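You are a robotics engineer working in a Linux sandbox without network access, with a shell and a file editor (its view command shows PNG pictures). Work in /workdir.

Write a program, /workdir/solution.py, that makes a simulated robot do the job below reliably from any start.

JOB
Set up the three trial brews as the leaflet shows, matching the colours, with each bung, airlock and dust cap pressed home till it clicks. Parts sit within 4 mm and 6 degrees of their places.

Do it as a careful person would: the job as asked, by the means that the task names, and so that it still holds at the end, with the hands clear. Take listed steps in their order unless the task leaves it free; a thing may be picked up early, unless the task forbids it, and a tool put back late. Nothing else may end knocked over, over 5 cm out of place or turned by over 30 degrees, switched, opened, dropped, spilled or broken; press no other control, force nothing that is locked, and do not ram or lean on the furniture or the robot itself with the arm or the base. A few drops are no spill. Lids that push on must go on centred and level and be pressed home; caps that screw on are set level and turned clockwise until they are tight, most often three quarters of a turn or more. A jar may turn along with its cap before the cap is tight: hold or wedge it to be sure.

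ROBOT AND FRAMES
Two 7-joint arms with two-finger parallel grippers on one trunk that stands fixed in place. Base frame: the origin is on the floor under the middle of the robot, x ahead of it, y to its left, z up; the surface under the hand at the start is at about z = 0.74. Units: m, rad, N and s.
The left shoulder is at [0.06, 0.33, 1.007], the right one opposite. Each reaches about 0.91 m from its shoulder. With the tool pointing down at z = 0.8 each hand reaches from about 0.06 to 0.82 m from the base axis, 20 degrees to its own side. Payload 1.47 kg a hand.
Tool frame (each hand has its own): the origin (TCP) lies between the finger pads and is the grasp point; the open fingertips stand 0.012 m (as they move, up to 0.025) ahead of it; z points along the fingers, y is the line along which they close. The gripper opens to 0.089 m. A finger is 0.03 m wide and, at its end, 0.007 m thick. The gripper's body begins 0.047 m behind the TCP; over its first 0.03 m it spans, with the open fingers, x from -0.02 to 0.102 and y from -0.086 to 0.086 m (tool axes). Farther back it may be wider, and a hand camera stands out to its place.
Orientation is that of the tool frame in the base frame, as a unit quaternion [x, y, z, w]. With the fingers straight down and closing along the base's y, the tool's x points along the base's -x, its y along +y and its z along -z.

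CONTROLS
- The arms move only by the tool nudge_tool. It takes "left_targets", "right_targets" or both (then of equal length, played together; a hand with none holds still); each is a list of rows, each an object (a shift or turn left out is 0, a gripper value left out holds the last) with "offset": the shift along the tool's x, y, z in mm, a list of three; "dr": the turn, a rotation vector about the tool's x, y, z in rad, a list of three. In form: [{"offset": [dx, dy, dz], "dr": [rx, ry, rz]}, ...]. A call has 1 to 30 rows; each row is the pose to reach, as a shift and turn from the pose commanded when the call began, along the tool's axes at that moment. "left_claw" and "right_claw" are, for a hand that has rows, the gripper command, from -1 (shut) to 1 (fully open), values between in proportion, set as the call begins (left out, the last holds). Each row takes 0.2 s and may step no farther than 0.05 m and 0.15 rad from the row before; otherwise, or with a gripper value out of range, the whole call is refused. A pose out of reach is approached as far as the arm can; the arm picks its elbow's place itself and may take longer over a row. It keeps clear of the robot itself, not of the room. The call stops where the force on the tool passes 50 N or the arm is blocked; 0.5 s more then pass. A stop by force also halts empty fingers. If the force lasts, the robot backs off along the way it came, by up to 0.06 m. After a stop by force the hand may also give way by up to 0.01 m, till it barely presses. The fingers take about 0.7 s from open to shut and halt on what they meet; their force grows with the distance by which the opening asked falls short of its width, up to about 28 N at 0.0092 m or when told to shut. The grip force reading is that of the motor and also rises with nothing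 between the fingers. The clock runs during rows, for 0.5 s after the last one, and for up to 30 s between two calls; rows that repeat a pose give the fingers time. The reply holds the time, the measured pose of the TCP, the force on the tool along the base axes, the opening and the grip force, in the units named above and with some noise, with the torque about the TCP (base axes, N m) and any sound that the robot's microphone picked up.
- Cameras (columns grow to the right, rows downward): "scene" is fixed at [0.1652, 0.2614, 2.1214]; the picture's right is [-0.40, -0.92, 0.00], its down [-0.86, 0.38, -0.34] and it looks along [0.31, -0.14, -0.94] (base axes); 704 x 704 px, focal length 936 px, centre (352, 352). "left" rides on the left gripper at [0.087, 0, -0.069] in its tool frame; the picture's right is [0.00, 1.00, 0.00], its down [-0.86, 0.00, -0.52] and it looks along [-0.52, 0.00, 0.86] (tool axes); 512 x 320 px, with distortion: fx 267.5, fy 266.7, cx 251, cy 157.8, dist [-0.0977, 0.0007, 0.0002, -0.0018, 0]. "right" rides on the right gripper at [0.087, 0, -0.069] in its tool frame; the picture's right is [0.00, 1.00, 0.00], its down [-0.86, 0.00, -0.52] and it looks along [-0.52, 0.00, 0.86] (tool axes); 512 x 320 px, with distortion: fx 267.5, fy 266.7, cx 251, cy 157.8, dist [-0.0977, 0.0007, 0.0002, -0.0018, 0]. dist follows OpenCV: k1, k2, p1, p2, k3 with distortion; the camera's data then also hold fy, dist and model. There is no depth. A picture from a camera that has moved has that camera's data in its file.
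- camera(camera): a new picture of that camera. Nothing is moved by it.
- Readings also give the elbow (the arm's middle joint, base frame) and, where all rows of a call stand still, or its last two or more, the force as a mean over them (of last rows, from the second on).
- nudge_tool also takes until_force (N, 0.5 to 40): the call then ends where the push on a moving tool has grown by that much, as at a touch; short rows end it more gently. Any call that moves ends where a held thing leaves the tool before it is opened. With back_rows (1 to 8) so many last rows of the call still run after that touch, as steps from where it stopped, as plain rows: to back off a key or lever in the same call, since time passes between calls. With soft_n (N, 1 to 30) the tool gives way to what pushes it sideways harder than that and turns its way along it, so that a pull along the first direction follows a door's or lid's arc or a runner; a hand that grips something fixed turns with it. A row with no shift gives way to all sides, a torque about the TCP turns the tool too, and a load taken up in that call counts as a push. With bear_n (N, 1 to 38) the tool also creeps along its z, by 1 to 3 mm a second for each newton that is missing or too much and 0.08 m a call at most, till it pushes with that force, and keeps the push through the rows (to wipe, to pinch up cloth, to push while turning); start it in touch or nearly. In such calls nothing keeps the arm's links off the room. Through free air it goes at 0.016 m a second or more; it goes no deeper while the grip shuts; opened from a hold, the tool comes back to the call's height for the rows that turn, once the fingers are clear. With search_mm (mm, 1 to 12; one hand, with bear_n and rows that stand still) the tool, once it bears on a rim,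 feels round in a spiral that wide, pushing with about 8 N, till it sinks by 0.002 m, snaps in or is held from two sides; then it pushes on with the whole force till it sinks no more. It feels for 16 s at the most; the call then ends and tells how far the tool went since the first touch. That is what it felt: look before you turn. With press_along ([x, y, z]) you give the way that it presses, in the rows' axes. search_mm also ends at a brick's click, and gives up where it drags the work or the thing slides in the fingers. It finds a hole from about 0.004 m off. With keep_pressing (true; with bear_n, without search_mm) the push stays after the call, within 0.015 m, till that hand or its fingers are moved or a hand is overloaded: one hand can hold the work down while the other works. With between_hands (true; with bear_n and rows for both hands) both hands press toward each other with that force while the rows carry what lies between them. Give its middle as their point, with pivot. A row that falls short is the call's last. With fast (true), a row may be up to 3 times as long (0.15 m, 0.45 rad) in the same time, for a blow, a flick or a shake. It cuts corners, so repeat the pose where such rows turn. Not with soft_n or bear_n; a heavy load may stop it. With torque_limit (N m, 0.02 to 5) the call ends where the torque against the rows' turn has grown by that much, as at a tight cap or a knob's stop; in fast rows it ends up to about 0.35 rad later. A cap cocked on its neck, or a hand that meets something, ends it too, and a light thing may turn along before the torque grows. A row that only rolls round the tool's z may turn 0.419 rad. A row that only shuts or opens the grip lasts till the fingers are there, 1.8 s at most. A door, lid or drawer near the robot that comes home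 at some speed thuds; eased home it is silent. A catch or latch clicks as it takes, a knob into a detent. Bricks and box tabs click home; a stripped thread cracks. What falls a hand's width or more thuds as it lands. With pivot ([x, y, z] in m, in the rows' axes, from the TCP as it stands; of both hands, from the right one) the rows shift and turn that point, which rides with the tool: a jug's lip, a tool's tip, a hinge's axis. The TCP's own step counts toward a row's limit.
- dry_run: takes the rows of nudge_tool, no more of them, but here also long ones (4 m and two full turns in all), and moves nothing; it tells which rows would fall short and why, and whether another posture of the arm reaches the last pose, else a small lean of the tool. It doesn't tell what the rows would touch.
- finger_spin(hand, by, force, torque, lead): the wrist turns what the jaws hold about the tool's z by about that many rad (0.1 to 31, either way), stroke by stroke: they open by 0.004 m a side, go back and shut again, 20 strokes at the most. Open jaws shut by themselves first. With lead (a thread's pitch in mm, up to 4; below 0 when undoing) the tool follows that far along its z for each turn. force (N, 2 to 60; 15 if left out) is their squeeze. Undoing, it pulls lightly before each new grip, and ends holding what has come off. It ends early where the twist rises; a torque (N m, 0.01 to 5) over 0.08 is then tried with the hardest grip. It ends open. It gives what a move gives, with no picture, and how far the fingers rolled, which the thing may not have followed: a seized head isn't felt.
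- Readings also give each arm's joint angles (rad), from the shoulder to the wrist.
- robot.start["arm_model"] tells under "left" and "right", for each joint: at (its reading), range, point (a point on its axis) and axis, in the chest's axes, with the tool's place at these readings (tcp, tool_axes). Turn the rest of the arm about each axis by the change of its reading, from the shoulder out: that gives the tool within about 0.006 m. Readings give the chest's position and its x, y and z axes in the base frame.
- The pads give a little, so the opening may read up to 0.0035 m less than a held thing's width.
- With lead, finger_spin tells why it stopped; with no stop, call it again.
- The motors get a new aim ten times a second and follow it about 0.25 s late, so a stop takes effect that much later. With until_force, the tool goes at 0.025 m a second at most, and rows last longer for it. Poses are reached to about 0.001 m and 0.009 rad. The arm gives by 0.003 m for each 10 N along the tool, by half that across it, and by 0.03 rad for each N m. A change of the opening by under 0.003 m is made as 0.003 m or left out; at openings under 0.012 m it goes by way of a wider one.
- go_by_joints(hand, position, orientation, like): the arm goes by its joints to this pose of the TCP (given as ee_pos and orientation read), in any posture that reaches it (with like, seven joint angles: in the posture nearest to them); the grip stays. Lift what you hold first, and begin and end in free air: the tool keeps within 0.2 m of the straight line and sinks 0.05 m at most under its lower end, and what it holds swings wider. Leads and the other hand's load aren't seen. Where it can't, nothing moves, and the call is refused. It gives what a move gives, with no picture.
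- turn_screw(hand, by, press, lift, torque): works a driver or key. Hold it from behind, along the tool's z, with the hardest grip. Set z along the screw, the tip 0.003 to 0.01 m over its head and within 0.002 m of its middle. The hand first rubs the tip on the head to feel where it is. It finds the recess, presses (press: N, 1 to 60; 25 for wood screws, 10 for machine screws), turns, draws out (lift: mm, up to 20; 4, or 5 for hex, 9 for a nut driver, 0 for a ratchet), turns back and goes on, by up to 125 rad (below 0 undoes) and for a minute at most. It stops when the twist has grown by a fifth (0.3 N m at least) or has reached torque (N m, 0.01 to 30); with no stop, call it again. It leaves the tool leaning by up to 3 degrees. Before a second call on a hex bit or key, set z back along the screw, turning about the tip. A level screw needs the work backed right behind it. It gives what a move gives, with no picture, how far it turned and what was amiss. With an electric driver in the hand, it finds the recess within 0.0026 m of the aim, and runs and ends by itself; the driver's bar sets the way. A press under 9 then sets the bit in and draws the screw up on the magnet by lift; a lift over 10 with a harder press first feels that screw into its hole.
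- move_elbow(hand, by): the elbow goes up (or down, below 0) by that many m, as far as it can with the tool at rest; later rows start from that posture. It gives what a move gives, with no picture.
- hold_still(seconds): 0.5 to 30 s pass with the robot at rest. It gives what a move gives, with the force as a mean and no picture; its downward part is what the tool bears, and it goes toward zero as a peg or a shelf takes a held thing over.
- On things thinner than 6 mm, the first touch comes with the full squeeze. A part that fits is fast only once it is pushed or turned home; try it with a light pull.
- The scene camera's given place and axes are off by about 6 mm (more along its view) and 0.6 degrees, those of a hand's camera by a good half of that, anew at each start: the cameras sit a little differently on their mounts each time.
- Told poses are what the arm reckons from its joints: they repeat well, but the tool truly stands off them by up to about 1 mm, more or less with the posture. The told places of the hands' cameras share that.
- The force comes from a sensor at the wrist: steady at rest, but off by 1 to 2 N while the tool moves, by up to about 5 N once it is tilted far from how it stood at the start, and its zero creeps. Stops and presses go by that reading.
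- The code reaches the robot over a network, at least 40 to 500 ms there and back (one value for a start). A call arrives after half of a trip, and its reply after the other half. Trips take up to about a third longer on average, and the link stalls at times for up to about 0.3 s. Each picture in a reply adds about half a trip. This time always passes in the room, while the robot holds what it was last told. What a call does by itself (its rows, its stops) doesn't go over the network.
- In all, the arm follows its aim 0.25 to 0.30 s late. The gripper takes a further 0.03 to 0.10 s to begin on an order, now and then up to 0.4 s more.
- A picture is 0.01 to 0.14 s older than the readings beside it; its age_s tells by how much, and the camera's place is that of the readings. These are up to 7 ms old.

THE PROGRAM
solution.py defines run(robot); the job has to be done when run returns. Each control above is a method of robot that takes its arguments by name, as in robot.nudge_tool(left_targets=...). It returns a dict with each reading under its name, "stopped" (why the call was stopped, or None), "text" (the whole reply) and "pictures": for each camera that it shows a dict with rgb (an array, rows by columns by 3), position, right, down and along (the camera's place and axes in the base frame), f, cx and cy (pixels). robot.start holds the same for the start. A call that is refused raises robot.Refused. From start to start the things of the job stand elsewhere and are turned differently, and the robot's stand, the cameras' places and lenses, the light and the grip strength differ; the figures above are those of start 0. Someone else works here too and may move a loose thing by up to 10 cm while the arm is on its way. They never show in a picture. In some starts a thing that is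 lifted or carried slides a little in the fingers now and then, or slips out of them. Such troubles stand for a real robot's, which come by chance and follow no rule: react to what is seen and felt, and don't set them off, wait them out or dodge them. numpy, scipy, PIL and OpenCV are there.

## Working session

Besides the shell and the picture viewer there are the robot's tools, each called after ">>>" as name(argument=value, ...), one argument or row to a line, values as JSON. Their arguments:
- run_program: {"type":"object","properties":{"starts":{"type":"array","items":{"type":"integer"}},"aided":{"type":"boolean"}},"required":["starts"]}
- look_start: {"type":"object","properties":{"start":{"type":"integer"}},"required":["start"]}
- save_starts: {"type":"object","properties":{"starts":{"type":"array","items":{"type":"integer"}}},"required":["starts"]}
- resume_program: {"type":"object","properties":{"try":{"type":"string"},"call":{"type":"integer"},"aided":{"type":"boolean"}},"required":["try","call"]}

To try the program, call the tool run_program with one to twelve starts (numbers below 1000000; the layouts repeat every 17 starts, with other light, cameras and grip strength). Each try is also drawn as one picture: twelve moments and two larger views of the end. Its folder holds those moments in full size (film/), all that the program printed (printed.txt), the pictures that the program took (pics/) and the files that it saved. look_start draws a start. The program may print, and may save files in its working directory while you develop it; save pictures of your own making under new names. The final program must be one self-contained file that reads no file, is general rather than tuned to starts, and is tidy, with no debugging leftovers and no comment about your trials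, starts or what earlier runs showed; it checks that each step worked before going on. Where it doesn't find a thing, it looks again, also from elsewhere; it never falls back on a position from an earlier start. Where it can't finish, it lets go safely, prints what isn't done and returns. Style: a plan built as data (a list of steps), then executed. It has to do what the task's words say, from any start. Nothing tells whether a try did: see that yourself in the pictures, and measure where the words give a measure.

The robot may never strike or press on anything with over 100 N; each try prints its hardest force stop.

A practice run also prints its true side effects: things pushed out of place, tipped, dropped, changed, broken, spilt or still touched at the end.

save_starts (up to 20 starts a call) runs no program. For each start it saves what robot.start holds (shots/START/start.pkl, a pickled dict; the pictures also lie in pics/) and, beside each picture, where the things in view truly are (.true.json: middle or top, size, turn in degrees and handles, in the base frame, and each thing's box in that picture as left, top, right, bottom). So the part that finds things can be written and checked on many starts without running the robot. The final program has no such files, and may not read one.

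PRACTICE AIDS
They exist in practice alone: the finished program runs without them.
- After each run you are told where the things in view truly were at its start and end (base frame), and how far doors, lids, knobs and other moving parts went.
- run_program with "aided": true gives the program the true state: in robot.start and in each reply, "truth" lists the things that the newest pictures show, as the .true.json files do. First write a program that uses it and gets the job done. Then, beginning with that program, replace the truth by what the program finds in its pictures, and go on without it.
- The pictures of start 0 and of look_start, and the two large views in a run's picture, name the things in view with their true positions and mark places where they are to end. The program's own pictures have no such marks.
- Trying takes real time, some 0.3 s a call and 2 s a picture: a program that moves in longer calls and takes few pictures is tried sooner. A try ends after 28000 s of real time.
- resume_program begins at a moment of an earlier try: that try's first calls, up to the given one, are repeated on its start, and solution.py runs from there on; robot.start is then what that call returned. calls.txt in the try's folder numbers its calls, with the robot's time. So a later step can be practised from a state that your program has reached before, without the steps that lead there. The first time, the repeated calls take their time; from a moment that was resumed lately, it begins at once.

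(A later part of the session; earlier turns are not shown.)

```bash
cd /workdir && cat src/k_job.py
```

```text
# ----------------------------------------------------------------------------------------------
# The job
# ----------------------------------------------------------------------------------------------
SURVEY = ((0.44, -0.13, -30, 50), (0.43, -0.34, 30, 50), (0.62, -0.24, 0, 40), (0.64, -0.32, 60, 5), (0.70, -0.45, -60, 5))
SURVEY_HEIGHT = 1.16        # of the camera; above: its x and y and the tool's azimuth and lean, for the right hand
HOPS = np.vstack([np.zeros(3), 0.0018 * heading(circle(6)[[0, 3, 1, 4, 2, 5]]), 0.0036 * heading(circle(10))])
TOUCH_FORCE, PROBE_FORCE, HELD_FORCE, PRESS_FORCE = 4, 6, 30, 40
LAID_FROM = 0.008           # how far the fingertips may stand below a small part that is laid down
EASY, BEARABLE = 4.5, 6     # costs of carrying a part


@dataclass(eq=False)
class Carry:
    """How to take a part and where to bring it: to its seat, or else to one of some frames on the table."""
    cost: float
    pick: Reach = None
    rests: np.ndarray = None


class Job:
    def __init__(self, robot):
        readings = dict(robot.start)
        self.arms = [Arm(robot, readings, hand) for hand in HANDS]
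        self.scene = Scene(self.arms)
        self.first_views = [arm.view() for arm in self.arms]
        self.random = np.random.default_rng(0)
        self.home = set()           # the kinds and colours of the parts that are home
        self.missed = []            # where the fingertips were to be in grips that failed

    # -- Moving about and looking

    def other(self, arm):
        return self.arms[1 - self.arms.index(arm)]

    def nearer(self, point):
        return min(self.arms, key=lambda arm: norm(arm.kinematics.shoulder - point))

    def things(self, arm, without=None):
        """What an arm has to keep clear of while the other is parked, apart from the floor."""
        other = self.other(arm)
        return self.scene.furniture() + self.scene.parts(without) + [other.body(other.parked)]

    def park(self, arm):
        other = self.other(arm)
        arm.travel(arm.parked, self.scene.floor + self.scene.furniture() + self.scene.parts() + [other.body(other.posture)])

    def send(self, arm, posture):
        self.park(self.other(arm))
        arm.travel(posture, self.things(arm) + self.scene.floor)

    def survey(self):
        """Looks over the whole table with both hands; each further time from other places."""
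        views, self.first_views = self.first_views, []
        scatter = 0 if views else np.array([0.05, 0.07, 25, 8])
        for arm, side in zip(self.arms[::-1], (1, -1)):
            arm.jaws(WIDE_OPEN)
            for spot in SURVEY:
                for x, y, azimuth, lean in spot + scatter * self.random.normal(size=(4, 4)) * np.arange(3, -1, -1)[:, None] / 3:
                    axes = leaning(side * np.radians(azimuth), np.radians(lean))
                    tool = pose(axes, (x, side * y, SURVEY_HEIGHT) - axes @ arm.camera.on_tool[:3, 3])
                    postures, strain = arm.kinematics.solve(tool[None])
                    if np.isfinite(strain[0]) and arm.room(postures, self.things(arm) + self.scene.floor)[1][0] > 0.02:
                        with contextlib.suppress(NoWay):
                            self.send(arm, postures[0])
                            views.append(arm.look())
                            break
        if self.scene.table is None:
            calibrate(views)
        self.scene.take_in(views)

    def inspect(self, arm, part, count, points=None, like=None):
        """Close views of a part, or of some points near it, from several sides."""
        blockers = self.scene.furniture() + self.scene.parts(without=part)
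        postures, costs, sights = viewpoints(arm, part.hull() if points is None else points,
                                             self.things(arm) + self.scene.floor, blockers, like)
        views = []
        while len(views) < count and np.isfinite(costs).any():
            best = np.argmin(costs + 0.3 * norm(postures - arm.posture))
            costs[best] = np.inf
            with contextlib.suppress(NoWay):
                self.send(arm, postures[best])
                views.append(self.look_past(arm))
                costs += 3 * ramp(angle_between(sights, sights[best]), 1.1, 0)
        if not views:
            raise Trouble(f"there is no way to look at the {part}")
        return views

    def look_past(self, arm):
        """A view without what the hand holds; from it, the place of that in the fingers is measured."""
        view = arm.look()
        if not arm.held:
            return view
        held = fit_in_hand(view, arm.held)
        if credibility([view], held.moved(view.tool)) < ABSENT:
            raise Trouble(f"the {held} is not seen in the fingers")
        arm.held = held
        return masked(view, [held.moved(view.tool)])

    def watch(self, arm, views, kind, colour):
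        """Views of a seat, and what they show below it. Where the given ones don't show that, it looks over the whole holder."""
        with contextlib.suppress(Trouble):
            return views, self.scene.follow(views, kind, colour)
        points = np.array([self.scene.holder.dot(own).top + 0.003 * UP for own in COLOURS]
                          + [self.scene.seat(BOTTLE, own).top for own in COLOURS])
        views = self.inspect(arm, self.scene.seat(BOTTLE, colour), 3, points)
        doubted, self.scene.doubted = self.scene.doubted, True
        below = self.scene.follow(views, kind, colour)
        self.scene.doubted = doubted
        return views, below

    def examine(self, arm, kind, colour):
        """The uppermost part of a brew as close views show it. If it isn't there, it counts as lost."""
        views, below = self.watch(arm, self.inspect(arm, self.scene.brew(colour), 3), kind, colour)
        if below:
            part = Part.standing(kind, colour, below.top - 0.7 * kind.sinks * below.axis, below.axis)
            near = self.scene.of(views, part)
            part = fit_edges(near, part, np.diag([0.0015, 0.0015, 0.004, 0.08, 0.08, 0.08])[:5])
            part = part if credibility(near, part) > CREDIBLE else None
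        else:
            part = self.scene.fit_brew(views, self.scene.brew(colour))
        if not part:
            self.scene.placed[colour].remove(kind)
            self.home.discard((kind, colour))
            raise Trouble(f"the {colour} {kind.name} was not found")
        return part

    # -- Choosing how to carry a part

    def beneath(self, colour):
        return [self.scene.brew(colour)] if self.scene.placed[colour] else []

    def puts(self, arm, options, goals, close, carried=None):
        things = [thing for thing in self.things(arm, without=carried)
                  if not any(isinstance(thing, Part) and overlap(thing, near) for near in close)]
        return reaches(arm, goals, options, things, self.scene.floor, close)

    def choose(self, part, viewer, rests=None):
        """The best way to carry a part to its seat, or to one of some frames; the hand that has seen it is preferred."""
        uses = [FOR_ALL] + [FOR_UPRIGHT] * int(part.lean < 0.2) + [FOR_SHIFTING] * (rests is not None)
        options = [hold for hold in holds(part.kind) if hold.use in uses]
        goals, close = (self.scene.seat(part.kind, part.colour).frame @ SPINS, self.beneath(part.colour)) if rests is None else (rests, [])
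        carries = [Carry(np.inf)]
        for arm in self.arms:
            picks = reaches(arm, part.frame @ SPINS, options, self.things(arm, without=part), self.scene.floor, [part],
                            shunned=self.missed)
            picks = {pick.hold: pick for pick in best_of_families(picks)}
            carries += [Carry(picks[put.hold].cost + put.cost - put.hold.cost - (arm is viewer), picks[put.hold], rests)
                        for put in self.puts(arm, list(picks), goals, close, part)]
        return min(carries, key=lambda carry: carry.cost + self.random.normal(0, 0.05))

    def resting_frames(self, kind, leans=None):
        """Frames of a part on free spots of the table: at rest, or at some other leans."""
        parts = [Part(kind, "", np.zeros(3), axis) for lean in leans or kind.rests
                 for axis in heading(np.pi + np.radians((0, -30, 30, -60, 60, -90, 90)) if lean else [0]) * np.sin(lean) + UP * np.cos(lean)]
        return np.concatenate([shifted(part.frame, spot + (LAID_FROM * (kind != BOTTLE) - part.lowest) * UP) @ SPINS
                               for spot in self.scene.free_spots(2) for part in parts])

    def prepare(self, kind, colour, bearable):
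        """A part, close views of it by the hand that is to take it, and the way to carry it.

        It goes by way of the table where the cost of the straight way is more than bearable."""
        viewer = views = None
        for _ in range(6):
            if (kind, colour) not in self.scene.loose:
                raise Trouble(f"the {colour} {kind.name} is no longer where it was")
            part = self.scene.loose[kind, colour]
            carry = self.choose(part, viewer) if bearable else Carry(np.inf)
            if carry.cost > bearable:
                detour = self.choose(part, viewer, self.resting_frames(kind))
                carry = detour if detour.cost + 2 < carry.cost else carry
            if viewer and (not carry.pick or carry.pick.arm is viewer):
                return part, views, carry
            viewer = carry.pick.arm if carry.pick else self.nearer(part.middle)
            views = self.inspect(viewer, part, 3)
            self.scene.review(views, part)
            now = self.scene.loose.get((kind, colour))
            viewer = viewer if now and norm(now.middle - part.middle) < 0.02 else None
        raise Trouble(f"the {colour} {kind.name} is not seen clearly")

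    # -- Taking and setting down

    def take(self, part, views, reach):
        """Comes down just over a part, sees that it is still there, and lifts it."""
        arm = reach.arm
        arm.jaws(reach.opening)
        self.send(arm, reach.posture)
        tips = apply(reach.tool, grid((-0.016, 0.016), (-reach.opening / 2, reach.opening / 2), [fingertip(reach.opening)]))
        share = np.clip((part.highest + 0.006 - tips[:, 2].min()) / reach.way[2], 0.3, 1)
        arm.move(shifted(reach.tool, share * reach.way))
        last = self.scene.of([arm.look()], part)
        now = fit_edges(self.scene.of(views, part) + last, part, 0.05 * UNTURNED)
        if last and credibility(last, now) < ABSENT:
            arm.move(shifted(reach.tool, reach.way), within=0.01)
            raise Trouble(f"the {part} is no longer where it was")
        goal = shifted(reach.tool, now.middle - part.middle)
        arm.move(shifted(goal, share * reach.way))
        arm.line(goal, step=0.01, until_force=TOUCH_FORCE)
        arrived = norm(arm.tool[:3, 3] - goal[:3, 3]) < 0.004
        inside = now.moved(np.linalg.inv(arm.tool))
        if arrived:
            arm.jaws(0)
        if not arrived or not -0.007 < arm.gap - reach.hold.width < 0.004:
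            self.missed += list(fingertips(goal, reach.hold.width))
            self.let_go(reach)
            raise Trouble(f"the fingers missed the {part}")
        axis = unit(inside.axis * (1, 0, 1)) if abs(inside.axis[1]) < 0.7 else unit(inside.axis * (0, 1, 0))
        arm.held = replace(inside, middle=inside.middle * (1, 0, 1), axis=axis)
        del self.scene.loose[part.kind, part.colour]
        arm.rise(HOVER * UP)
        self.look_past(arm)

    def let_go(self, reach):
        reach.arm.held = None
        reach.arm.jaws(reach.opening)
        reach.arm.rise(reach.way)

    def replan(self, arm, goals, close):
        """The best way to set down what an arm holds, as it truly lies in the fingers."""
        hold = Hold(np.linalg.inv(arm.held.frame), arm.gap + (0.005 if arm.held.kind == BUNG else 0.001), FOR_ALL, 0, ())
        found = self.puts(arm, [hold], goals, close) or self.puts(arm, [hold], shifted(goals, 0.004 * UP), close)
        if not found:
            raise Trouble(f"there is no way to set down the {arm.held}")
        return found[0]

    def set_aside(self, arm, goals):
        """Lays what an arm holds on a free spot of the table."""
        reach = self.replan(arm, goals, [])
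        self.send(arm, reach.posture)
        arm.line(shifted(reach.tool, -(LAID_FROM + 0.008) * UP), until_force=TOUCH_FORCE)
        part = arm.held.moved(arm.tool)
        self.scene.loose[part.kind, part.colour] = part
        self.let_go(reach)

    def shift(self, kind, colour):
        """Moves a part to a free spot. Tells whether there was a way."""
        part, views, carry = self.prepare(kind, colour, bearable=0)
        if carry.pick:
            self.take(part, views, carry.pick)
            self.set_aside(carry.pick.arm, carry.rests)
        return carry.pick is not None

    def make_room(self, part):
        """Moves the nearest neighbour of a part out of its way."""
        for other in sorted(self.scene.loose.values(), key=lambda other: norm(other.middle - part.middle))[1:4]:
            if norm(other.middle - part.middle) < 0.15 and self.shift(other.kind, other.colour):
                return
        raise Trouble(f"there is no way to take the {part}")

    def urgent(self, part):
        """Whether a part beyond the holder can't go straight to its seat in its turn, and is as easy to move now as then."""
        later = copy.copy(self)
        later.scene = self.scene.later(part.kind)
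        if part.middle[0] < self.scene.holder.frame[0, 3] or later.choose(part, None).cost < EASY:
            return False
        rests = self.resting_frames(part.kind)
        return self.choose(part, None, rests).cost < later.choose(part, None, rests).cost + 1

    # -- Seating a part

    def place(self, kind, colour):
        """Takes a part to its seat, by way of the table if it can't be gripped as it lies."""
        for detours in range(5):
            part, views, carry = self.prepare(kind, colour, bearable=BEARABLE + 3 * detours)
            seat = self.scene.seat(kind, colour)
            if norm((part.foot - seat.foot) * (1, 1, 0.4)) < 0.005 and part.lean < 0.15:
                del self.scene.loose[kind, colour]
                return
            if not carry.pick:
                self.make_room(part)
                continue
            self.take(part, views, carry.pick)
            if carry.rests is None:
                return self.insert(carry.pick.arm, kind, colour)
            self.set_aside(carry.pick.arm, carry.rests)
        raise Trouble(f"there is no way to bring the {colour} {kind.name} to its place")

    def aim(self, reach, kind, colour):
        """Looks at a seat from near the start of a reach. Gives the part as it is to sit, and the tool's pose for that."""
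        arm, holder = reach.arm, self.scene.holder
        if kind == BOTTLE:
            mark, points = holder.dot(colour), np.array([holder.dot(own).top + 0.003 * UP for own in COLOURS + (colour, colour)])
        else:
            mark = self.scene.brew(colour)
            points = mark.hull()[mark.hull()[:, 2] > HOLDER_TOP + 0.03]
        _, below = self.watch(arm, self.inspect(arm, mark, 2, points, shifted(reach.tool, reach.way)), kind, colour)
        seat = Part.standing(kind, colour, below.top - kind.sinks * below.axis, below.axis) if below else self.scene.seat(kind, colour)
        held = arm.held.moved(reach.tool)
        swing = turn(unit(np.cross(held.axis, seat.axis)) * angle_between(held.axis, seat.axis))
        return seat, pose(swing @ reach.tool[:3, :3], seat.foot + swing @ (reach.tool[:3, 3] - held.foot))

    def insert(self, arm, kind, colour):
        """Sets what an arm holds into its seat, and pushes it home if it clicks there."""
        for attempt in range(4):
            reach = self.replan(arm, self.scene.seat(kind, colour).frame @ SPINS, self.beneath(colour))
            seat, seated = self.aim(reach, kind, colour)
            if norm(seated[:3, 3] - reach.tool[:3, 3]) > 0.015 or norm(turn_of(seated[:3, :3].T @ reach.tool[:3, :3])) > 0.15:
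                continue
            self.send(arm, reach.posture)
            if self.enter(arm, seated, kind, HOPS if attempt else HOPS[:7]):
                if kind == BOTTLE or self.push(arm, seated, HELD_FORCE):
                    self.home.add((kind, colour))
                else:
                    self.look_past(arm)
                if (kind, colour) in self.home or arm.held.moved(arm.tool).foot[2] < seat.foot[2] + kind.sinks - 0.003:
                    self.scene.placed[colour].append(kind)
                    return self.let_go(reach)
            arm.move(shifted(seated, HOVER * UP), within=0.01)
        raise Trouble(f"the {colour} {kind.name} would not go in")

    def probe(self, arm, seated, kind):
        """Lowers a part gently towards its seat. Gives how deep it has gone in."""
        arm.move(shifted(seated, (kind.sinks + 0.005) * UP), within=0.0007)
        arm.line(shifted(seated, -0.006 * UP), step=0.003, until_force=PROBE_FORCE)
        return kind.sinks - (arm.tool[2, 3] - seated[2, 3])

    def enter(self, arm, seated, kind, hops):
        """Tries places close to a seat till a part goes in and doesn't land on the rim. Tells whether it did."""
        depths, enough = [], 0.0025 if kind == BUNG else 0.5 * kind.sinks
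        for hop in hops:
            depths.append(self.probe(arm, shifted(seated, hop), kind))
            if depths[-1] > max(depths[:-1], default=-np.inf) - 0.001 and max(depths[-1], depths[-1] - min(depths)) > enough:
                return depths[-1] < kind.sinks + 0.0045
            arm.line(shifted(arm.tool, (max(depths[-1], 0) + 0.005) * UP))
            if max(depths) - min(depths) > enough:
                return self.probe(arm, shifted(seated, hops[np.argmax(depths)]), kind) > max(depths) - 0.001
        return False

    def push(self, arm, seated, force):
        """Pushes down bit by bit till there is a click, and eases off again. Tells whether there was one."""
        clicks, start, unloaded, sent = arm.clicks, arm.tool, arm.force, np.zeros(3)
        for _ in range(16):
            load, now = arm.force - unloaded, arm.tool[:3, 3]
            if arm.clicks > clicks or load[2] > force or now[2] < seated[2, 3] - 0.007:
                break
            step = (0.6 * (start[:3, 3] - now) + 0.0003 * load) * (1, 1, 0) - 0.004 * UP
            stopped = arm.line(pose(blend(arm.tool, start, 0.6)[:3, :3], now + step))
            sent = arm.tool[:3, 3] - start[:3, 3] if stopped else sent + step
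            if stopped:
                break
        arm.line(shifted(arm.tool, 0.85 * (arm.tool[:3, 3] - start[:3, 3] - sent)))
        return arm.clicks > clicks

    def reach_top(self, colour, frames, options, spare):
        """The best way for either hand to reach the top of a brew."""
        found = [reach for arm in self.arms
                 for reach in reaches(arm, frames, options, self.things(arm, without=self.scene.brew(colour)),
                                      self.scene.floor, [], openings=((spare, 0.0),))]
        if not found:
            raise Trouble(f"there is no way to reach the {colour} brew")
        return min(found, key=lambda reach: reach.cost)

    def straighten(self, cap):
        """Brings the cap of a brew that leans back over its well, by closing the jaws round it there."""
        seat = self.scene.seat(CAP, cap.colour)
        azimuth = np.arctan2(*(cap.middle - seat.middle)[1::-1])
        frames = level([(*seat.foot[:2], azimuth + side * np.pi / 2) for side in (-1, 1)], seat.foot[2])
        reach = self.reach_top(cap.colour, frames, [hold for hold in holds(CAP) if hold.use == FOR_ALL], WIDE_OPEN)
        reach.arm.jaws(reach.opening)
        self.send(reach.arm, reach.posture)
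        if not reach.arm.line(reach.tool, until_force=TOUCH_FORCE):
            reach.arm.jaws(reach.hold.width + 0.002)
        self.let_go(reach)

    def press(self, kind, colour):
        """Presses a part home from above with the fingertips."""
        seat = self.scene.seat(kind, colour)
        reach = self.reach_top(colour, seat.frame @ SPINS, presses(kind), 0.0)
        arm, part = reach.arm, self.examine(reach.arm, kind, colour)
        seated = shifted(reach.tool, (part.top - seat.top) * (1, 1, 0))
        arm.jaws(PRESSING_GAP)
        self.send(arm, reach.posture)
        arm.move(shifted(seated, (kind.sinks + 0.008) * UP))
        arm.line(shifted(seated, -0.004 * UP), step=0.004, until_force=PROBE_FORCE)
        clicked = self.push(arm, seated, PRESS_FORCE)
        arm.rise(reach.way)
        if not clicked and self.examine(arm, kind, colour).top[2] > seat.top[2] + 0.0015:
            raise Trouble(f"the {seat} has not clicked")

    # -- The steps

    def fetch(self):
        """Brings parts that the brews may shut in to free spots; twice over, as one may be in the way of another."""
        if self.scene.doubted:
            self.survey()
        for _, kind, colour in itertools.product(range(2), KINDS[1:], COLOURS):
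            if (kind, colour) in self.scene.loose and self.urgent(self.scene.loose[kind, colour]):
                self.shift(kind, colour)

    def fit(self, kind, colour):
        """Brings a part to its seat and sees that it is home. One that isn't on the table may have fallen into its seat."""
        if self.scene.doubted or (kind, colour) in self.scene.missing():
            self.survey()
        if (kind, colour) in self.scene.loose:
            self.place(kind, colour)
        if kind not in self.scene.placed[colour]:
            self.scene.placed[colour].append(kind)
        if (kind, colour) not in self.home:
            if kind == BOTTLE:
                self.examine(self.nearer(self.scene.holder.well(colour)), kind, colour)
            else:
                self.press(kind, colour)
            self.home.add((kind, colour))

    def check(self, kind, colour):
        """Sees that a brew stands complete and upright, up to its last part."""
        if self.scene.doubted:
            self.survey()
        part = self.examine(self.nearer(self.scene.holder.well(colour)), kind, colour)
        off = part.top - self.scene.seat(kind, colour).top
        if norm(off[:2]) > 0.007:
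            self.straighten(part)
            raise Trouble(f"the {colour} brew leans")
        if off[2] > 0.003:
            self.home.discard((kind, colour))
            raise Trouble(f"the {colour} {kind.name} is not home")

    def clear(self):
        """Takes the hands away from the work."""
        for arm in self.arms:
            self.park(arm)

    def recover(self):
        """Backs off from whatever is close, and lays down what is held."""
        for arm in self.arms:
            with contextlib.suppress(Trouble):
                if arm.room(arm.posture, self.scene.floor + self.scene.furniture() + self.scene.parts())[1][0] < 0.015:
                    arm.rise(0.05 * UP)
            for leans in (None, None, (0, np.pi / 3), (0, np.pi / 3, np.pi)):
                with contextlib.suppress(Trouble):
                    if arm.held:
                        self.set_aside(arm, self.resting_frames(arm.held.kind, leans))
            if arm.held:
                with contextlib.suppress(Trouble):
                    arm.line(shifted(arm.tool, (TABLE - arm.tool[2, 3]) * UP), until_force=TOUCH_FORCE)
                    arm.held = None
                    arm.jaws(arm.gap + 0.015)
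                    arm.rise(HOVER * UP)
        self.scene.doubted |= bool(self.scene.missing())


# ----------------------------------------------------------------------------------------------
# The plan. As on the leaflet: all bottles, all bungs, all airlocks, all dust caps.
# ----------------------------------------------------------------------------------------------
TRIES = 8


@dataclass(frozen=True)
class Step:
    stage: int              # the steps of one stage may be taken in any order
    words: str
    action: object
    part: tuple = ()        # its kind and colour
    needed: bool = True


PLAN = ([Step(0, "look over the table", Job.survey),
         Step(1, "bring far parts within easy reach", Job.fetch, needed=False)]
        + [Step(stage, f"seat the {colour} {kind.name}", Job.fit, (kind, colour))
           for stage, kind in enumerate(KINDS, 2) for colour in COLOURS]
        + [Step(6, f"check the {colour} brew", Job.check, (CAP, colour)) for colour in COLOURS]
        + [Step(7, "take the hands away", Job.clear)])


def run(robot):
    job, done, troubles = Job(robot), set(), {step: [] for step in PLAN}

    def due(step):
        """Whether a step is still to be tried, and all that it builds on is done."""
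        earlier = [other for other in PLAN if other.needed and other.stage < step.stage and other.part[1:] in ((), step.part[1:])]
        return step not in done and len(troubles[step]) < TRIES and (step is PLAN[-1] or done.issuperset(earlier))

    def order(step):
        """Within a stage, parts that lie come first: the hand needs the most room to seat them."""
        return step.stage, len(troubles[step]) // 2, -getattr(job.scene.loose.get(step.part), "lean", 0)

    while any(map(due, PLAN)):
        step = min(filter(due, PLAN), key=order)
        try:
            step.action(job, *step.part)
            done.add(step)
        except Trouble as trouble:
            troubles[step].append(str(trouble))
            job.recover()
            done = {other for other in done if not other.part or other.part in job.home}
    for step in PLAN:
        if step.needed and step not in done:
            print(f"Not done: {step.words}", *troubles[step][-1:], sep="; ")
```

```bash
cd /workdir && cat src/a_geom.py src/b_kinds.py src/c_kin.py
```

```text
import contextlib
import copy
import itertools
from dataclasses import dataclass, replace
from functools import lru_cache

import cv2
import numpy as np
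from scipy import ndimage
from scipy.sparse.csgraph import dijkstra
from scipy.spatial import cKDTree
from scipy.spatial.distance import cdist
from scipy.spatial.transform import Rotation


class Trouble(Exception):
    """Something didn't work out; the step is tried again."""


class NoWay(Trouble):
    """A move can't be made; nothing has happened."""


# ----------------------------------------------------------------------------------------------
# Geometry
# ----------------------------------------------------------------------------------------------
UP = np.array([0.0, 0.0, 1.0])


def norm(v):
    return np.sqrt(np.einsum("...i,...i", v, v))


def unit(v):
    v = np.asarray(v, float)
    return v / np.maximum(norm(v), 1e-12)[..., None]


def turn(vector):
    """The matrix of a rotation vector."""
    return Rotation.from_rotvec(vector).as_matrix()


def turn_of(matrix):
    """The rotation vector of a matrix."""
    return Rotation.from_matrix(matrix).as_rotvec()


def angle_between(a, b):
    return np.arccos(np.clip(np.sum(unit(a) * unit(b), -1), -1, 1))


def heading(azimuth):
    azimuth = np.asarray(azimuth, float)
    return np.stack([np.cos(azimuth), np.sin(azimuth), np.zeros_like(azimuth)], -1)


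def pose(rotation=np.eye(3), position=(0, 0, 0)):
    rotation, position = np.asarray(rotation, float), np.asarray(position, float)
    out = np.zeros(np.broadcast_shapes(rotation.shape[:-2], position.shape[:-1]) + (4, 4))
    out[..., :3, :3], out[..., :3, 3], out[..., 3, 3] = rotation, position, 1
    return out


def level(spots, height=0.0):
    """The poses of things at (x, y, yaw)."""
    spots = np.asarray(spots, float)
    return pose(turn(spots[..., 2:] * UP), spots * (1, 1, 0) + height * UP)


def shifted(frame, by):
    return pose(frame[..., :3, :3], frame[..., :3, 3] + by)


def apply(frame, points):
    """Points given in a frame (or in each of many frames), in the frame's parent."""
    if np.ndim(points) == 1:
        return frame[..., :3, :3] @ points + frame[..., :3, 3]
    return points @ np.swapaxes(frame[..., :3, :3], -1, -2) + frame[..., None, :3, 3]


def blend(start, end, share):
    """The pose part of the way along the straight line from one pose to another."""
    swing = turn_of(start[:3, :3].T @ end[:3, :3])
    return pose(start[:3, :3] @ turn(swing * share), start[:3, 3] + share * (end[:3, 3] - start[:3, 3]))


def grid(*ranges):
    """All combinations of the values in some ranges, as rows."""
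    return np.stack(np.meshgrid(*ranges, indexing="ij"), -1).reshape(-1, len(ranges))


def circle(count):
    return np.arange(count) * 2 * np.pi / count


def ramp(values, zero, one):
    return np.clip((values - zero) / (one - zero), 0, 1)


def frame_along(axis):
    """A rotation whose z is the axis; its x is level."""
    axis = unit(axis)
    side = np.cross(UP, axis) if abs(axis[2]) < 0.9999 else np.cross([0.0, 1.0, 0.0], axis)
    side = unit(side)
    return np.stack([side, np.cross(axis, side), axis], -1)


def leaning(azimuth, lean, side=1):
    """Tool axes that point down but lean towards an azimuth, with the jaws closing level.

    The camera is on the upper side for side 1 and on the lower side for side -1."""
    azimuth, lean, side = np.broadcast_arrays(azimuth, lean, side)
    z = heading(azimuth) * np.sin(lean)[..., None] - UP * np.cos(lean)[..., None]
    y = -heading(azimuth + np.pi / 2) * side[..., None]
    return np.stack([np.cross(y, z), y, z], -1)


# ----------------------------------------------------------------------------------------------
# The things of the job. Round parts are stacks of cylinders (from, to, radius) above their foot.
# ----------------------------------------------------------------------------------------------
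COLOURS = ("red", "yellow", "blue")
HANDS = ("left", "right")
TABLE, BOARD_TOP, WELL_FLOOR, HOLDER_TOP = 0.74, 0.75, 0.754, 0.78
WELLS = np.array([[-0.09, 0, 0], [0, 0, 0], [0.09, 0, 0]])          # on the holder's top
DOT_OFFSET = np.array([0.033, -0.0363, 0])                          # from a well to its coloured dot


@dataclass(frozen=True)
class Kind:
    name: str
    painted: tuple          # what shows in colour
    solid: tuple            # the outer shape
    rims: tuple = ()        # circles (height, radius) that show as edges
    walls: tuple = ()       # cylinders whose sides show as edges
    grips: tuple = ()       # cylinders that the jaws may close on, each with its use
    rests: tuple = ()       # the leans at which it can be put down
    sinks: float = 0.0      # how deep its foot goes into what is below
    liquid: bool = False

    @property
    def height(self):
        return self.solid[-1][1]

    @property
    def radius(self):
        return max(radius for _, _, radius in self.solid)

    @property
    def size(self):
        """The radius of a ball round it."""
        return np.hypot(self.height / 2, self.radius)


FOR_ALL, FOR_UPRIGHT, FOR_SHIFTING = range(3)                       # the uses of a grip

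BOTTLE = Kind("bottle",
              painted=((0.0045, 0.088, 0.0258), (0.04, 0.0798, 0.029), (0.088, 0.094, 0.024)),
              solid=((0.0, 0.094, 0.029), (0.094, 0.102, 0.025), (0.102, 0.109, 0.019), (0.109, 0.135, 0.0158)),
              rims=((0.004, 0.0245), (0.04, 0.029), (0.0798, 0.029), (0.094, 0.024), (0.135, 0.0155)),
              walls=((0.0045, 0.04, 0.026), (0.04, 0.0798, 0.0288), (0.112, 0.128, 0.0142)),
              grips=((0.04, 0.08, 0.029, FOR_ALL), (0.116, 0.135, 0.0158, FOR_UPRIGHT)),
              rests=(0, np.pi / 2), sinks=HOLDER_TOP - WELL_FLOOR, liquid=True)
BUNG = Kind("bung",
            painted=((0.0, 0.003, 0.009), (0.003, 0.014, 0.0101), (0.014, 0.028, 0.015)),
            solid=((0.0, 0.014, 0.0105), (0.014, 0.028, 0.015)),
            rims=((0.0, 0.009), (0.014, 0.015), (0.028, 0.015), (0.0278, 0.0042)),
            walls=((0.003, 0.014, 0.01), (0.014, 0.028, 0.015)),
            grips=((0.014, 0.028, 0.015, FOR_ALL), (0.001, 0.014, 0.0105, FOR_SHIFTING)),
            rests=(0, np.pi / 2), sinks=0.014)
AIRLOCK = Kind("airlock",
               painted=((0.0, 0.046, 0.0037), (0.0203, 0.0305, 0.0146), (0.045, 0.0632, 0.0076)),
               solid=((0.0, 0.020, 0.004), (0.020, 0.072, 0.015)),
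               rims=((0.0, 0.0032), (0.0203, 0.0146), (0.0305, 0.0146), (0.0632, 0.0076), (0.072, 0.0148)),
               walls=((0.0, 0.02, 0.0037), (0.020, 0.072, 0.0148), (0.045, 0.0632, 0.0077)),
               grips=((0.024, 0.072, 0.015, FOR_ALL), (0.0, 0.018, 0.004, FOR_SHIFTING)),
               rests=(np.pi / 2,), sinks=0.02)
CAP = Kind("dust cap",
           painted=((0.0, 0.013, 0.018),),
           solid=((0.0, 0.013, 0.018),),
           rims=((0.0, 0.0178), (0.013, 0.017), (0.012, 0.018)),
           walls=((0.0, 0.013, 0.018),),
           grips=((0.0, 0.013, 0.018, FOR_ALL),),
           rests=(0, np.pi / 2), sinks=0.007)
DOT = Kind("dot", painted=((0.0, 0.0004, 0.0083),), solid=((0.0, 0.0004, 0.0083),))
KINDS = (BOTTLE, BUNG, AIRLOCK, CAP)


def stacked(lower, upper):
    """The shape of one part seated on another."""
    rise = lower.height - upper.sinks

    def joined(name):
        return getattr(lower, name) + tuple((*(end + rise for end in ends), radius)
                                            for *ends, radius in getattr(upper, name))
    return Kind("brew", joined("painted"), joined("solid"), joined("rims"), joined("walls"), liquid=True)


IN_WELL = replace(BOTTLE, name="brew", painted=((BOTTLE.sinks, *BOTTLE.painted[0][1:]),) + BOTTLE.painted[1:],
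                  rims=BOTTLE.rims[1:], walls=BOTTLE.walls[1:])
BREW_WITH = dict(zip(KINDS, itertools.accumulate((IN_WELL,) + KINDS[1:], stacked)))
BELOW = dict(zip(KINDS, (Kind("holder", (), ((0.0, 0.04, 0.06),)), *BREW_WITH.values())))


def distance_to(cylinders, along, across):
    """How far points lie outside a stack of cylinders (below 0: inside)."""
    nearest = np.inf
    for low, high, radius in cylinders:
        beyond, beside = np.abs(along - (low + high) / 2) - (high - low) / 2, across - radius
        outside = np.hypot(np.maximum(beyond, 0), np.maximum(beside, 0))
        nearest = np.minimum(nearest, outside + np.minimum(np.maximum(beyond, beside), 0))
    return nearest


@dataclass(eq=False)
class Part:
    kind: Kind
    colour: str
    middle: np.ndarray
    axis: np.ndarray        # from the foot to the top

    @classmethod
    def standing(cls, kind, colour, foot, axis=UP):
        return cls(kind, colour, foot + axis * kind.height / 2, axis)

    @property
    def foot(self):
        return self.middle - self.axis * self.kind.height / 2

    @property
    def top(self):
        return self.middle + self.axis * self.kind.height / 2

    @property
    def frame(self):
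        return pose(frame_along(self.axis), self.foot)

    @property
    def lean(self):
        return angle_between(self.axis, UP)

    @property
    def lowest(self):
        return min(self.foot[2] + end * self.axis[2] - radius * np.sin(self.lean)
                   for *ends, radius in self.kind.solid for end in ends)

    @property
    def highest(self):
        return max(self.foot[2] + end * self.axis[2] + radius * np.sin(self.lean)
                   for *ends, radius in self.kind.solid for end in ends)

    @property
    def shade(self):
        """The name of the colour map in which it shows."""
        return f"{self.colour} {self.kind.name}" if self.kind.liquid else self.colour

    def moved(self, frame):
        return Part(self.kind, self.colour, apply(frame, self.middle), frame[:3, :3] @ self.axis)

    def balls(self):
        """Balls along its axis that roughly fill it."""
        steps = [(height, radius) for low, high, radius in self.kind.solid
                 for height in np.linspace(low, high, 2 + int((high - low) / radius))]
        heights, radii = np.array(steps).T
        return self.foot + heights[:, None] * self.axis, radii

    def hull(self):
        """Points round its sides."""
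        middles, radii = self.balls()
        return (middles + radii[:, None] * (heading(circle(3)) @ self.frame[:3, :3].T)[np.arange(len(radii)) % 3])

    def bounds(self):
        ends = np.array([self.foot, self.top])
        return ends.min(0) - self.kind.radius, ends.max(0) + self.kind.radius

    def distance(self, points):
        along = (points - self.foot) @ self.axis
        return distance_to(self.kind.solid, along, norm(points - self.foot - along[..., None] * self.axis))

    def __str__(self):
        return f"{self.colour} {self.kind.name}"


@dataclass(eq=False)
class Box:
    frame: np.ndarray       # at its middle
    half: np.ndarray

    @classmethod
    def between(cls, low, high, frame=np.eye(4)):
        low, high = np.array(low, float), np.array(high, float)
        return cls(frame @ pose(position=(low + high) / 2), (high - low) / 2)

    def bounds(self):
        reach = np.abs(self.frame[:3, :3]) @ self.half
        return self.frame[:3, 3] - reach, self.frame[:3, 3] + reach

    def distance(self, points):
        beyond = np.abs((points - self.frame[:3, 3]) @ self.frame[:3, :3]) - self.half
        return norm(np.maximum(beyond, 0)) + np.minimum(beyond.max(-1), 0)


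@dataclass(eq=False)
class Balls:
    middles: np.ndarray
    radii: np.ndarray

    def bounds(self):
        return (self.middles - self.radii[:, None]).min(0), (self.middles + self.radii[:, None]).max(0)

    def distance(self, points):
        return (cdist(points, self.middles) - self.radii).min(1)


@dataclass(eq=False)
class Holder:
    frame: np.ndarray       # at the middle of its top
    colours: tuple          # of its wells

    def well(self, colour):
        """The middle of a well's mouth."""
        return apply(self.frame, WELLS[self.colours.index(colour)])

    def dot(self, colour):
        return Part(DOT, colour, self.well(colour) + self.frame[:3, :3] @ DOT_OFFSET, UP)

    def content(self, shape, colour):
        return Part.standing(shape, colour, self.well(colour) - BOTTLE.sinks * UP)

    def box(self):
        return Box.between((-0.14, -0.05, TABLE - HOLDER_TOP), (0.14, 0.05, 0), self.frame)


def clearance(things, points, radii=0.0, enough=0.06):
    """For each row of balls: how far they all stay from the things, up to a distance that is enough."""
    flat, radii = points.reshape(-1, 3), np.broadcast_to(radii, points.shape[:-1]).ravel()
    least, reach = np.full(len(flat), enough), radii + enough
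    below, above = (flat - reach[:, None]).T.copy(), (flat + reach[:, None]).T.copy()
    for thing in things:
        low, high = thing.bounds()
        near = np.flatnonzero((below[2] < high[2]) & (below[1] < high[1]) & (above[1] > low[1])
                              & (below[0] < high[0]) & (above[0] > low[0]))
        if len(near):
            least[near] = np.minimum(least[near], thing.distance(flat[near]) - radii[near])
    return least.reshape(points.shape[:-1]).min(-1)


# ----------------------------------------------------------------------------------------------
# Arm kinematics
# ----------------------------------------------------------------------------------------------
class Kinematics:
    """Forward and inverse kinematics of one arm, for many postures at once."""

    MARGIN = 0.2                                                    # kept from the joint limits
    PULL = np.array([0.0, 0.0, 1.0, 0.0, 0.12, 0.0, 0.03])          # how much each joint prefers 0

    def __init__(self, model, chest):
        self.at = np.array(model["at"])
        self.low, self.high = np.array(model["range"]).T + [[self.MARGIN], [-self.MARGIN]]
        self.points = apply(chest, np.array(model["point"]))
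        self.axes = unit(np.array(model["axis"]) @ chest[:3, :3].T)
        axes = Rotation.from_matrix(np.array(model["tool_axes"]).T).as_matrix()
        self.tool = chest @ pose(axes, model["tcp"])
        self.shoulder = self.points[0]
        self.cross = np.array([np.cross(np.eye(3), axis) for axis in self.axes])
        low, high = self.low.copy(), self.high.copy()
        low[[0, 2, 6]], high[[0, 2, 6]] = (-2.0, -0.7, 0), (2.0, 0.7, 0)
        postures = np.random.default_rng(0).uniform(low, high, (40000, 7))
        tools, points, _ = self.forward(postures)
        useful = (points[:, 3, 2] > self.shoulder[2]) & (tools[:, 0, 3] > 0.1) & (tools[:, 2, 2] < 0.4)
        self.seeds, self.seed_tools = postures[useful], tools[useful]
        self.seed_tree = cKDTree(self._key(self.seed_tools))

    @staticmethod
    def _key(tools):
        return np.hstack([tools[:, :3, 3] - 0.2 * tools[:, :3, 2], 0.2 * tools[:, :3, 2]])

    def forward(self, postures):
        """Tool poses, and a point on each joint's axis with that axis."""
        change = np.atleast_2d(postures) - self.at
        count = len(change)
        rotation, shift = np.tile(np.eye(3), (count, 1, 1)), np.zeros((count, 3))
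        points, axes = np.empty((count, 7, 3)), np.empty((count, 7, 3))
        sines, versines = np.sin(change)[..., None, None], 1 - np.cos(change)[..., None, None]
        for j, cross in enumerate(self.cross):
            points[:, j], axes[:, j] = rotation @ self.points[j] + shift, rotation @ self.axes[j]
            rotation = rotation @ (np.eye(3) + sines[:, j] * cross + versines[:, j] * (cross @ cross))
            shift = points[:, j] - rotation @ self.points[j]
        return pose(rotation, shift) @ self.tool, points, axes

    def follow(self, goals, postures, rounds=14, pull=0.0):
        """Postures near the given ones that reach the goals, and whether they do."""
        postures = np.array(postures, float)
        for left in range(rounds, -1, -1):
            tools, points, axes = self.forward(postures)
            swing = Rotation.from_matrix(goals[:, :3, :3] @ np.swapaxes(tools[:, :3, :3], 1, 2)).as_rotvec()
            miss = np.hstack([goals[:, :3, 3] - tools[:, :3, 3], 0.25 * swing])
            if not left:
                return postures, norm(miss) < 0.001
            levers = np.cross(axes, tools[:, None, :3, 3] - points)
            jacobian = np.concatenate([levers, 0.25 * axes], 2)
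            pressed = np.maximum(postures - self.high + 0.2, 0) + np.minimum(postures - self.low - 0.2, 0)
            wish = -(pull * self.PULL * postures + pressed) * (left > 4)
            miss = miss - np.einsum("nji,nj->ni", jacobian, wish)
            gram = np.swapaxes(jacobian, 1, 2) @ jacobian + 2e-4 * np.eye(6)
            step = wish + (jacobian @ np.linalg.solve(gram, miss[..., None]))[..., 0]
            step *= np.minimum(1, 0.6 / np.maximum(np.abs(step).max(1, keepdims=True), 1e-9))
            postures = np.clip(postures + step, self.low, self.high)

    def strain(self, postures):
        """How awkward postures are: twisted, near a limit, stretched or with a straight wrist."""
        _, points, axes = self.forward(postures)
        room = np.minimum(postures - self.low, self.high - postures)
        stretch = norm(points[:, 4] - self.shoulder)
        straight = np.abs(np.sum(axes[:, 4] * axes[:, 6], 1))
        return (0.5 * (self.PULL * postures ** 2).sum(1) + 2 * np.maximum(0.4 - room, 0).sum(1)
                + 30 * np.maximum(stretch - 0.605, 0) + 15 * np.maximum(straight - 0.95, 0)
                + 10 * np.maximum(self.shoulder[2] + 0.03 - points[:, 3, 2], 0))

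    def solve(self, goals, tries=3):
        """For each goal: the least awkward posture and its strain, infinite if there is none."""
        _, nearest = self.seed_tree.query(self._key(goals), tries)
        nearest, many = nearest.ravel(), np.repeat(goals, tries, 0)
        seeds, tools = self.seeds[nearest], self.seed_tools[nearest]
        sense = np.sign(self.axes[6] @ self.tool[:3, 2])
        seeds[:, 6] = sense * np.arctan2(np.sum(many[:, :3, 0] * tools[:, :3, 1], 1),
                                         np.sum(many[:, :3, 0] * tools[:, :3, 0], 1))
        postures, reached = self.follow(many, seeds, pull=0.7)
        strain = np.where(reached, self.strain(postures), np.inf).reshape(-1, tries)
        rows, best = np.arange(len(goals)), strain.argmin(1)
        return postures.reshape(-1, tries, 7)[rows, best], strain[rows, best]
```

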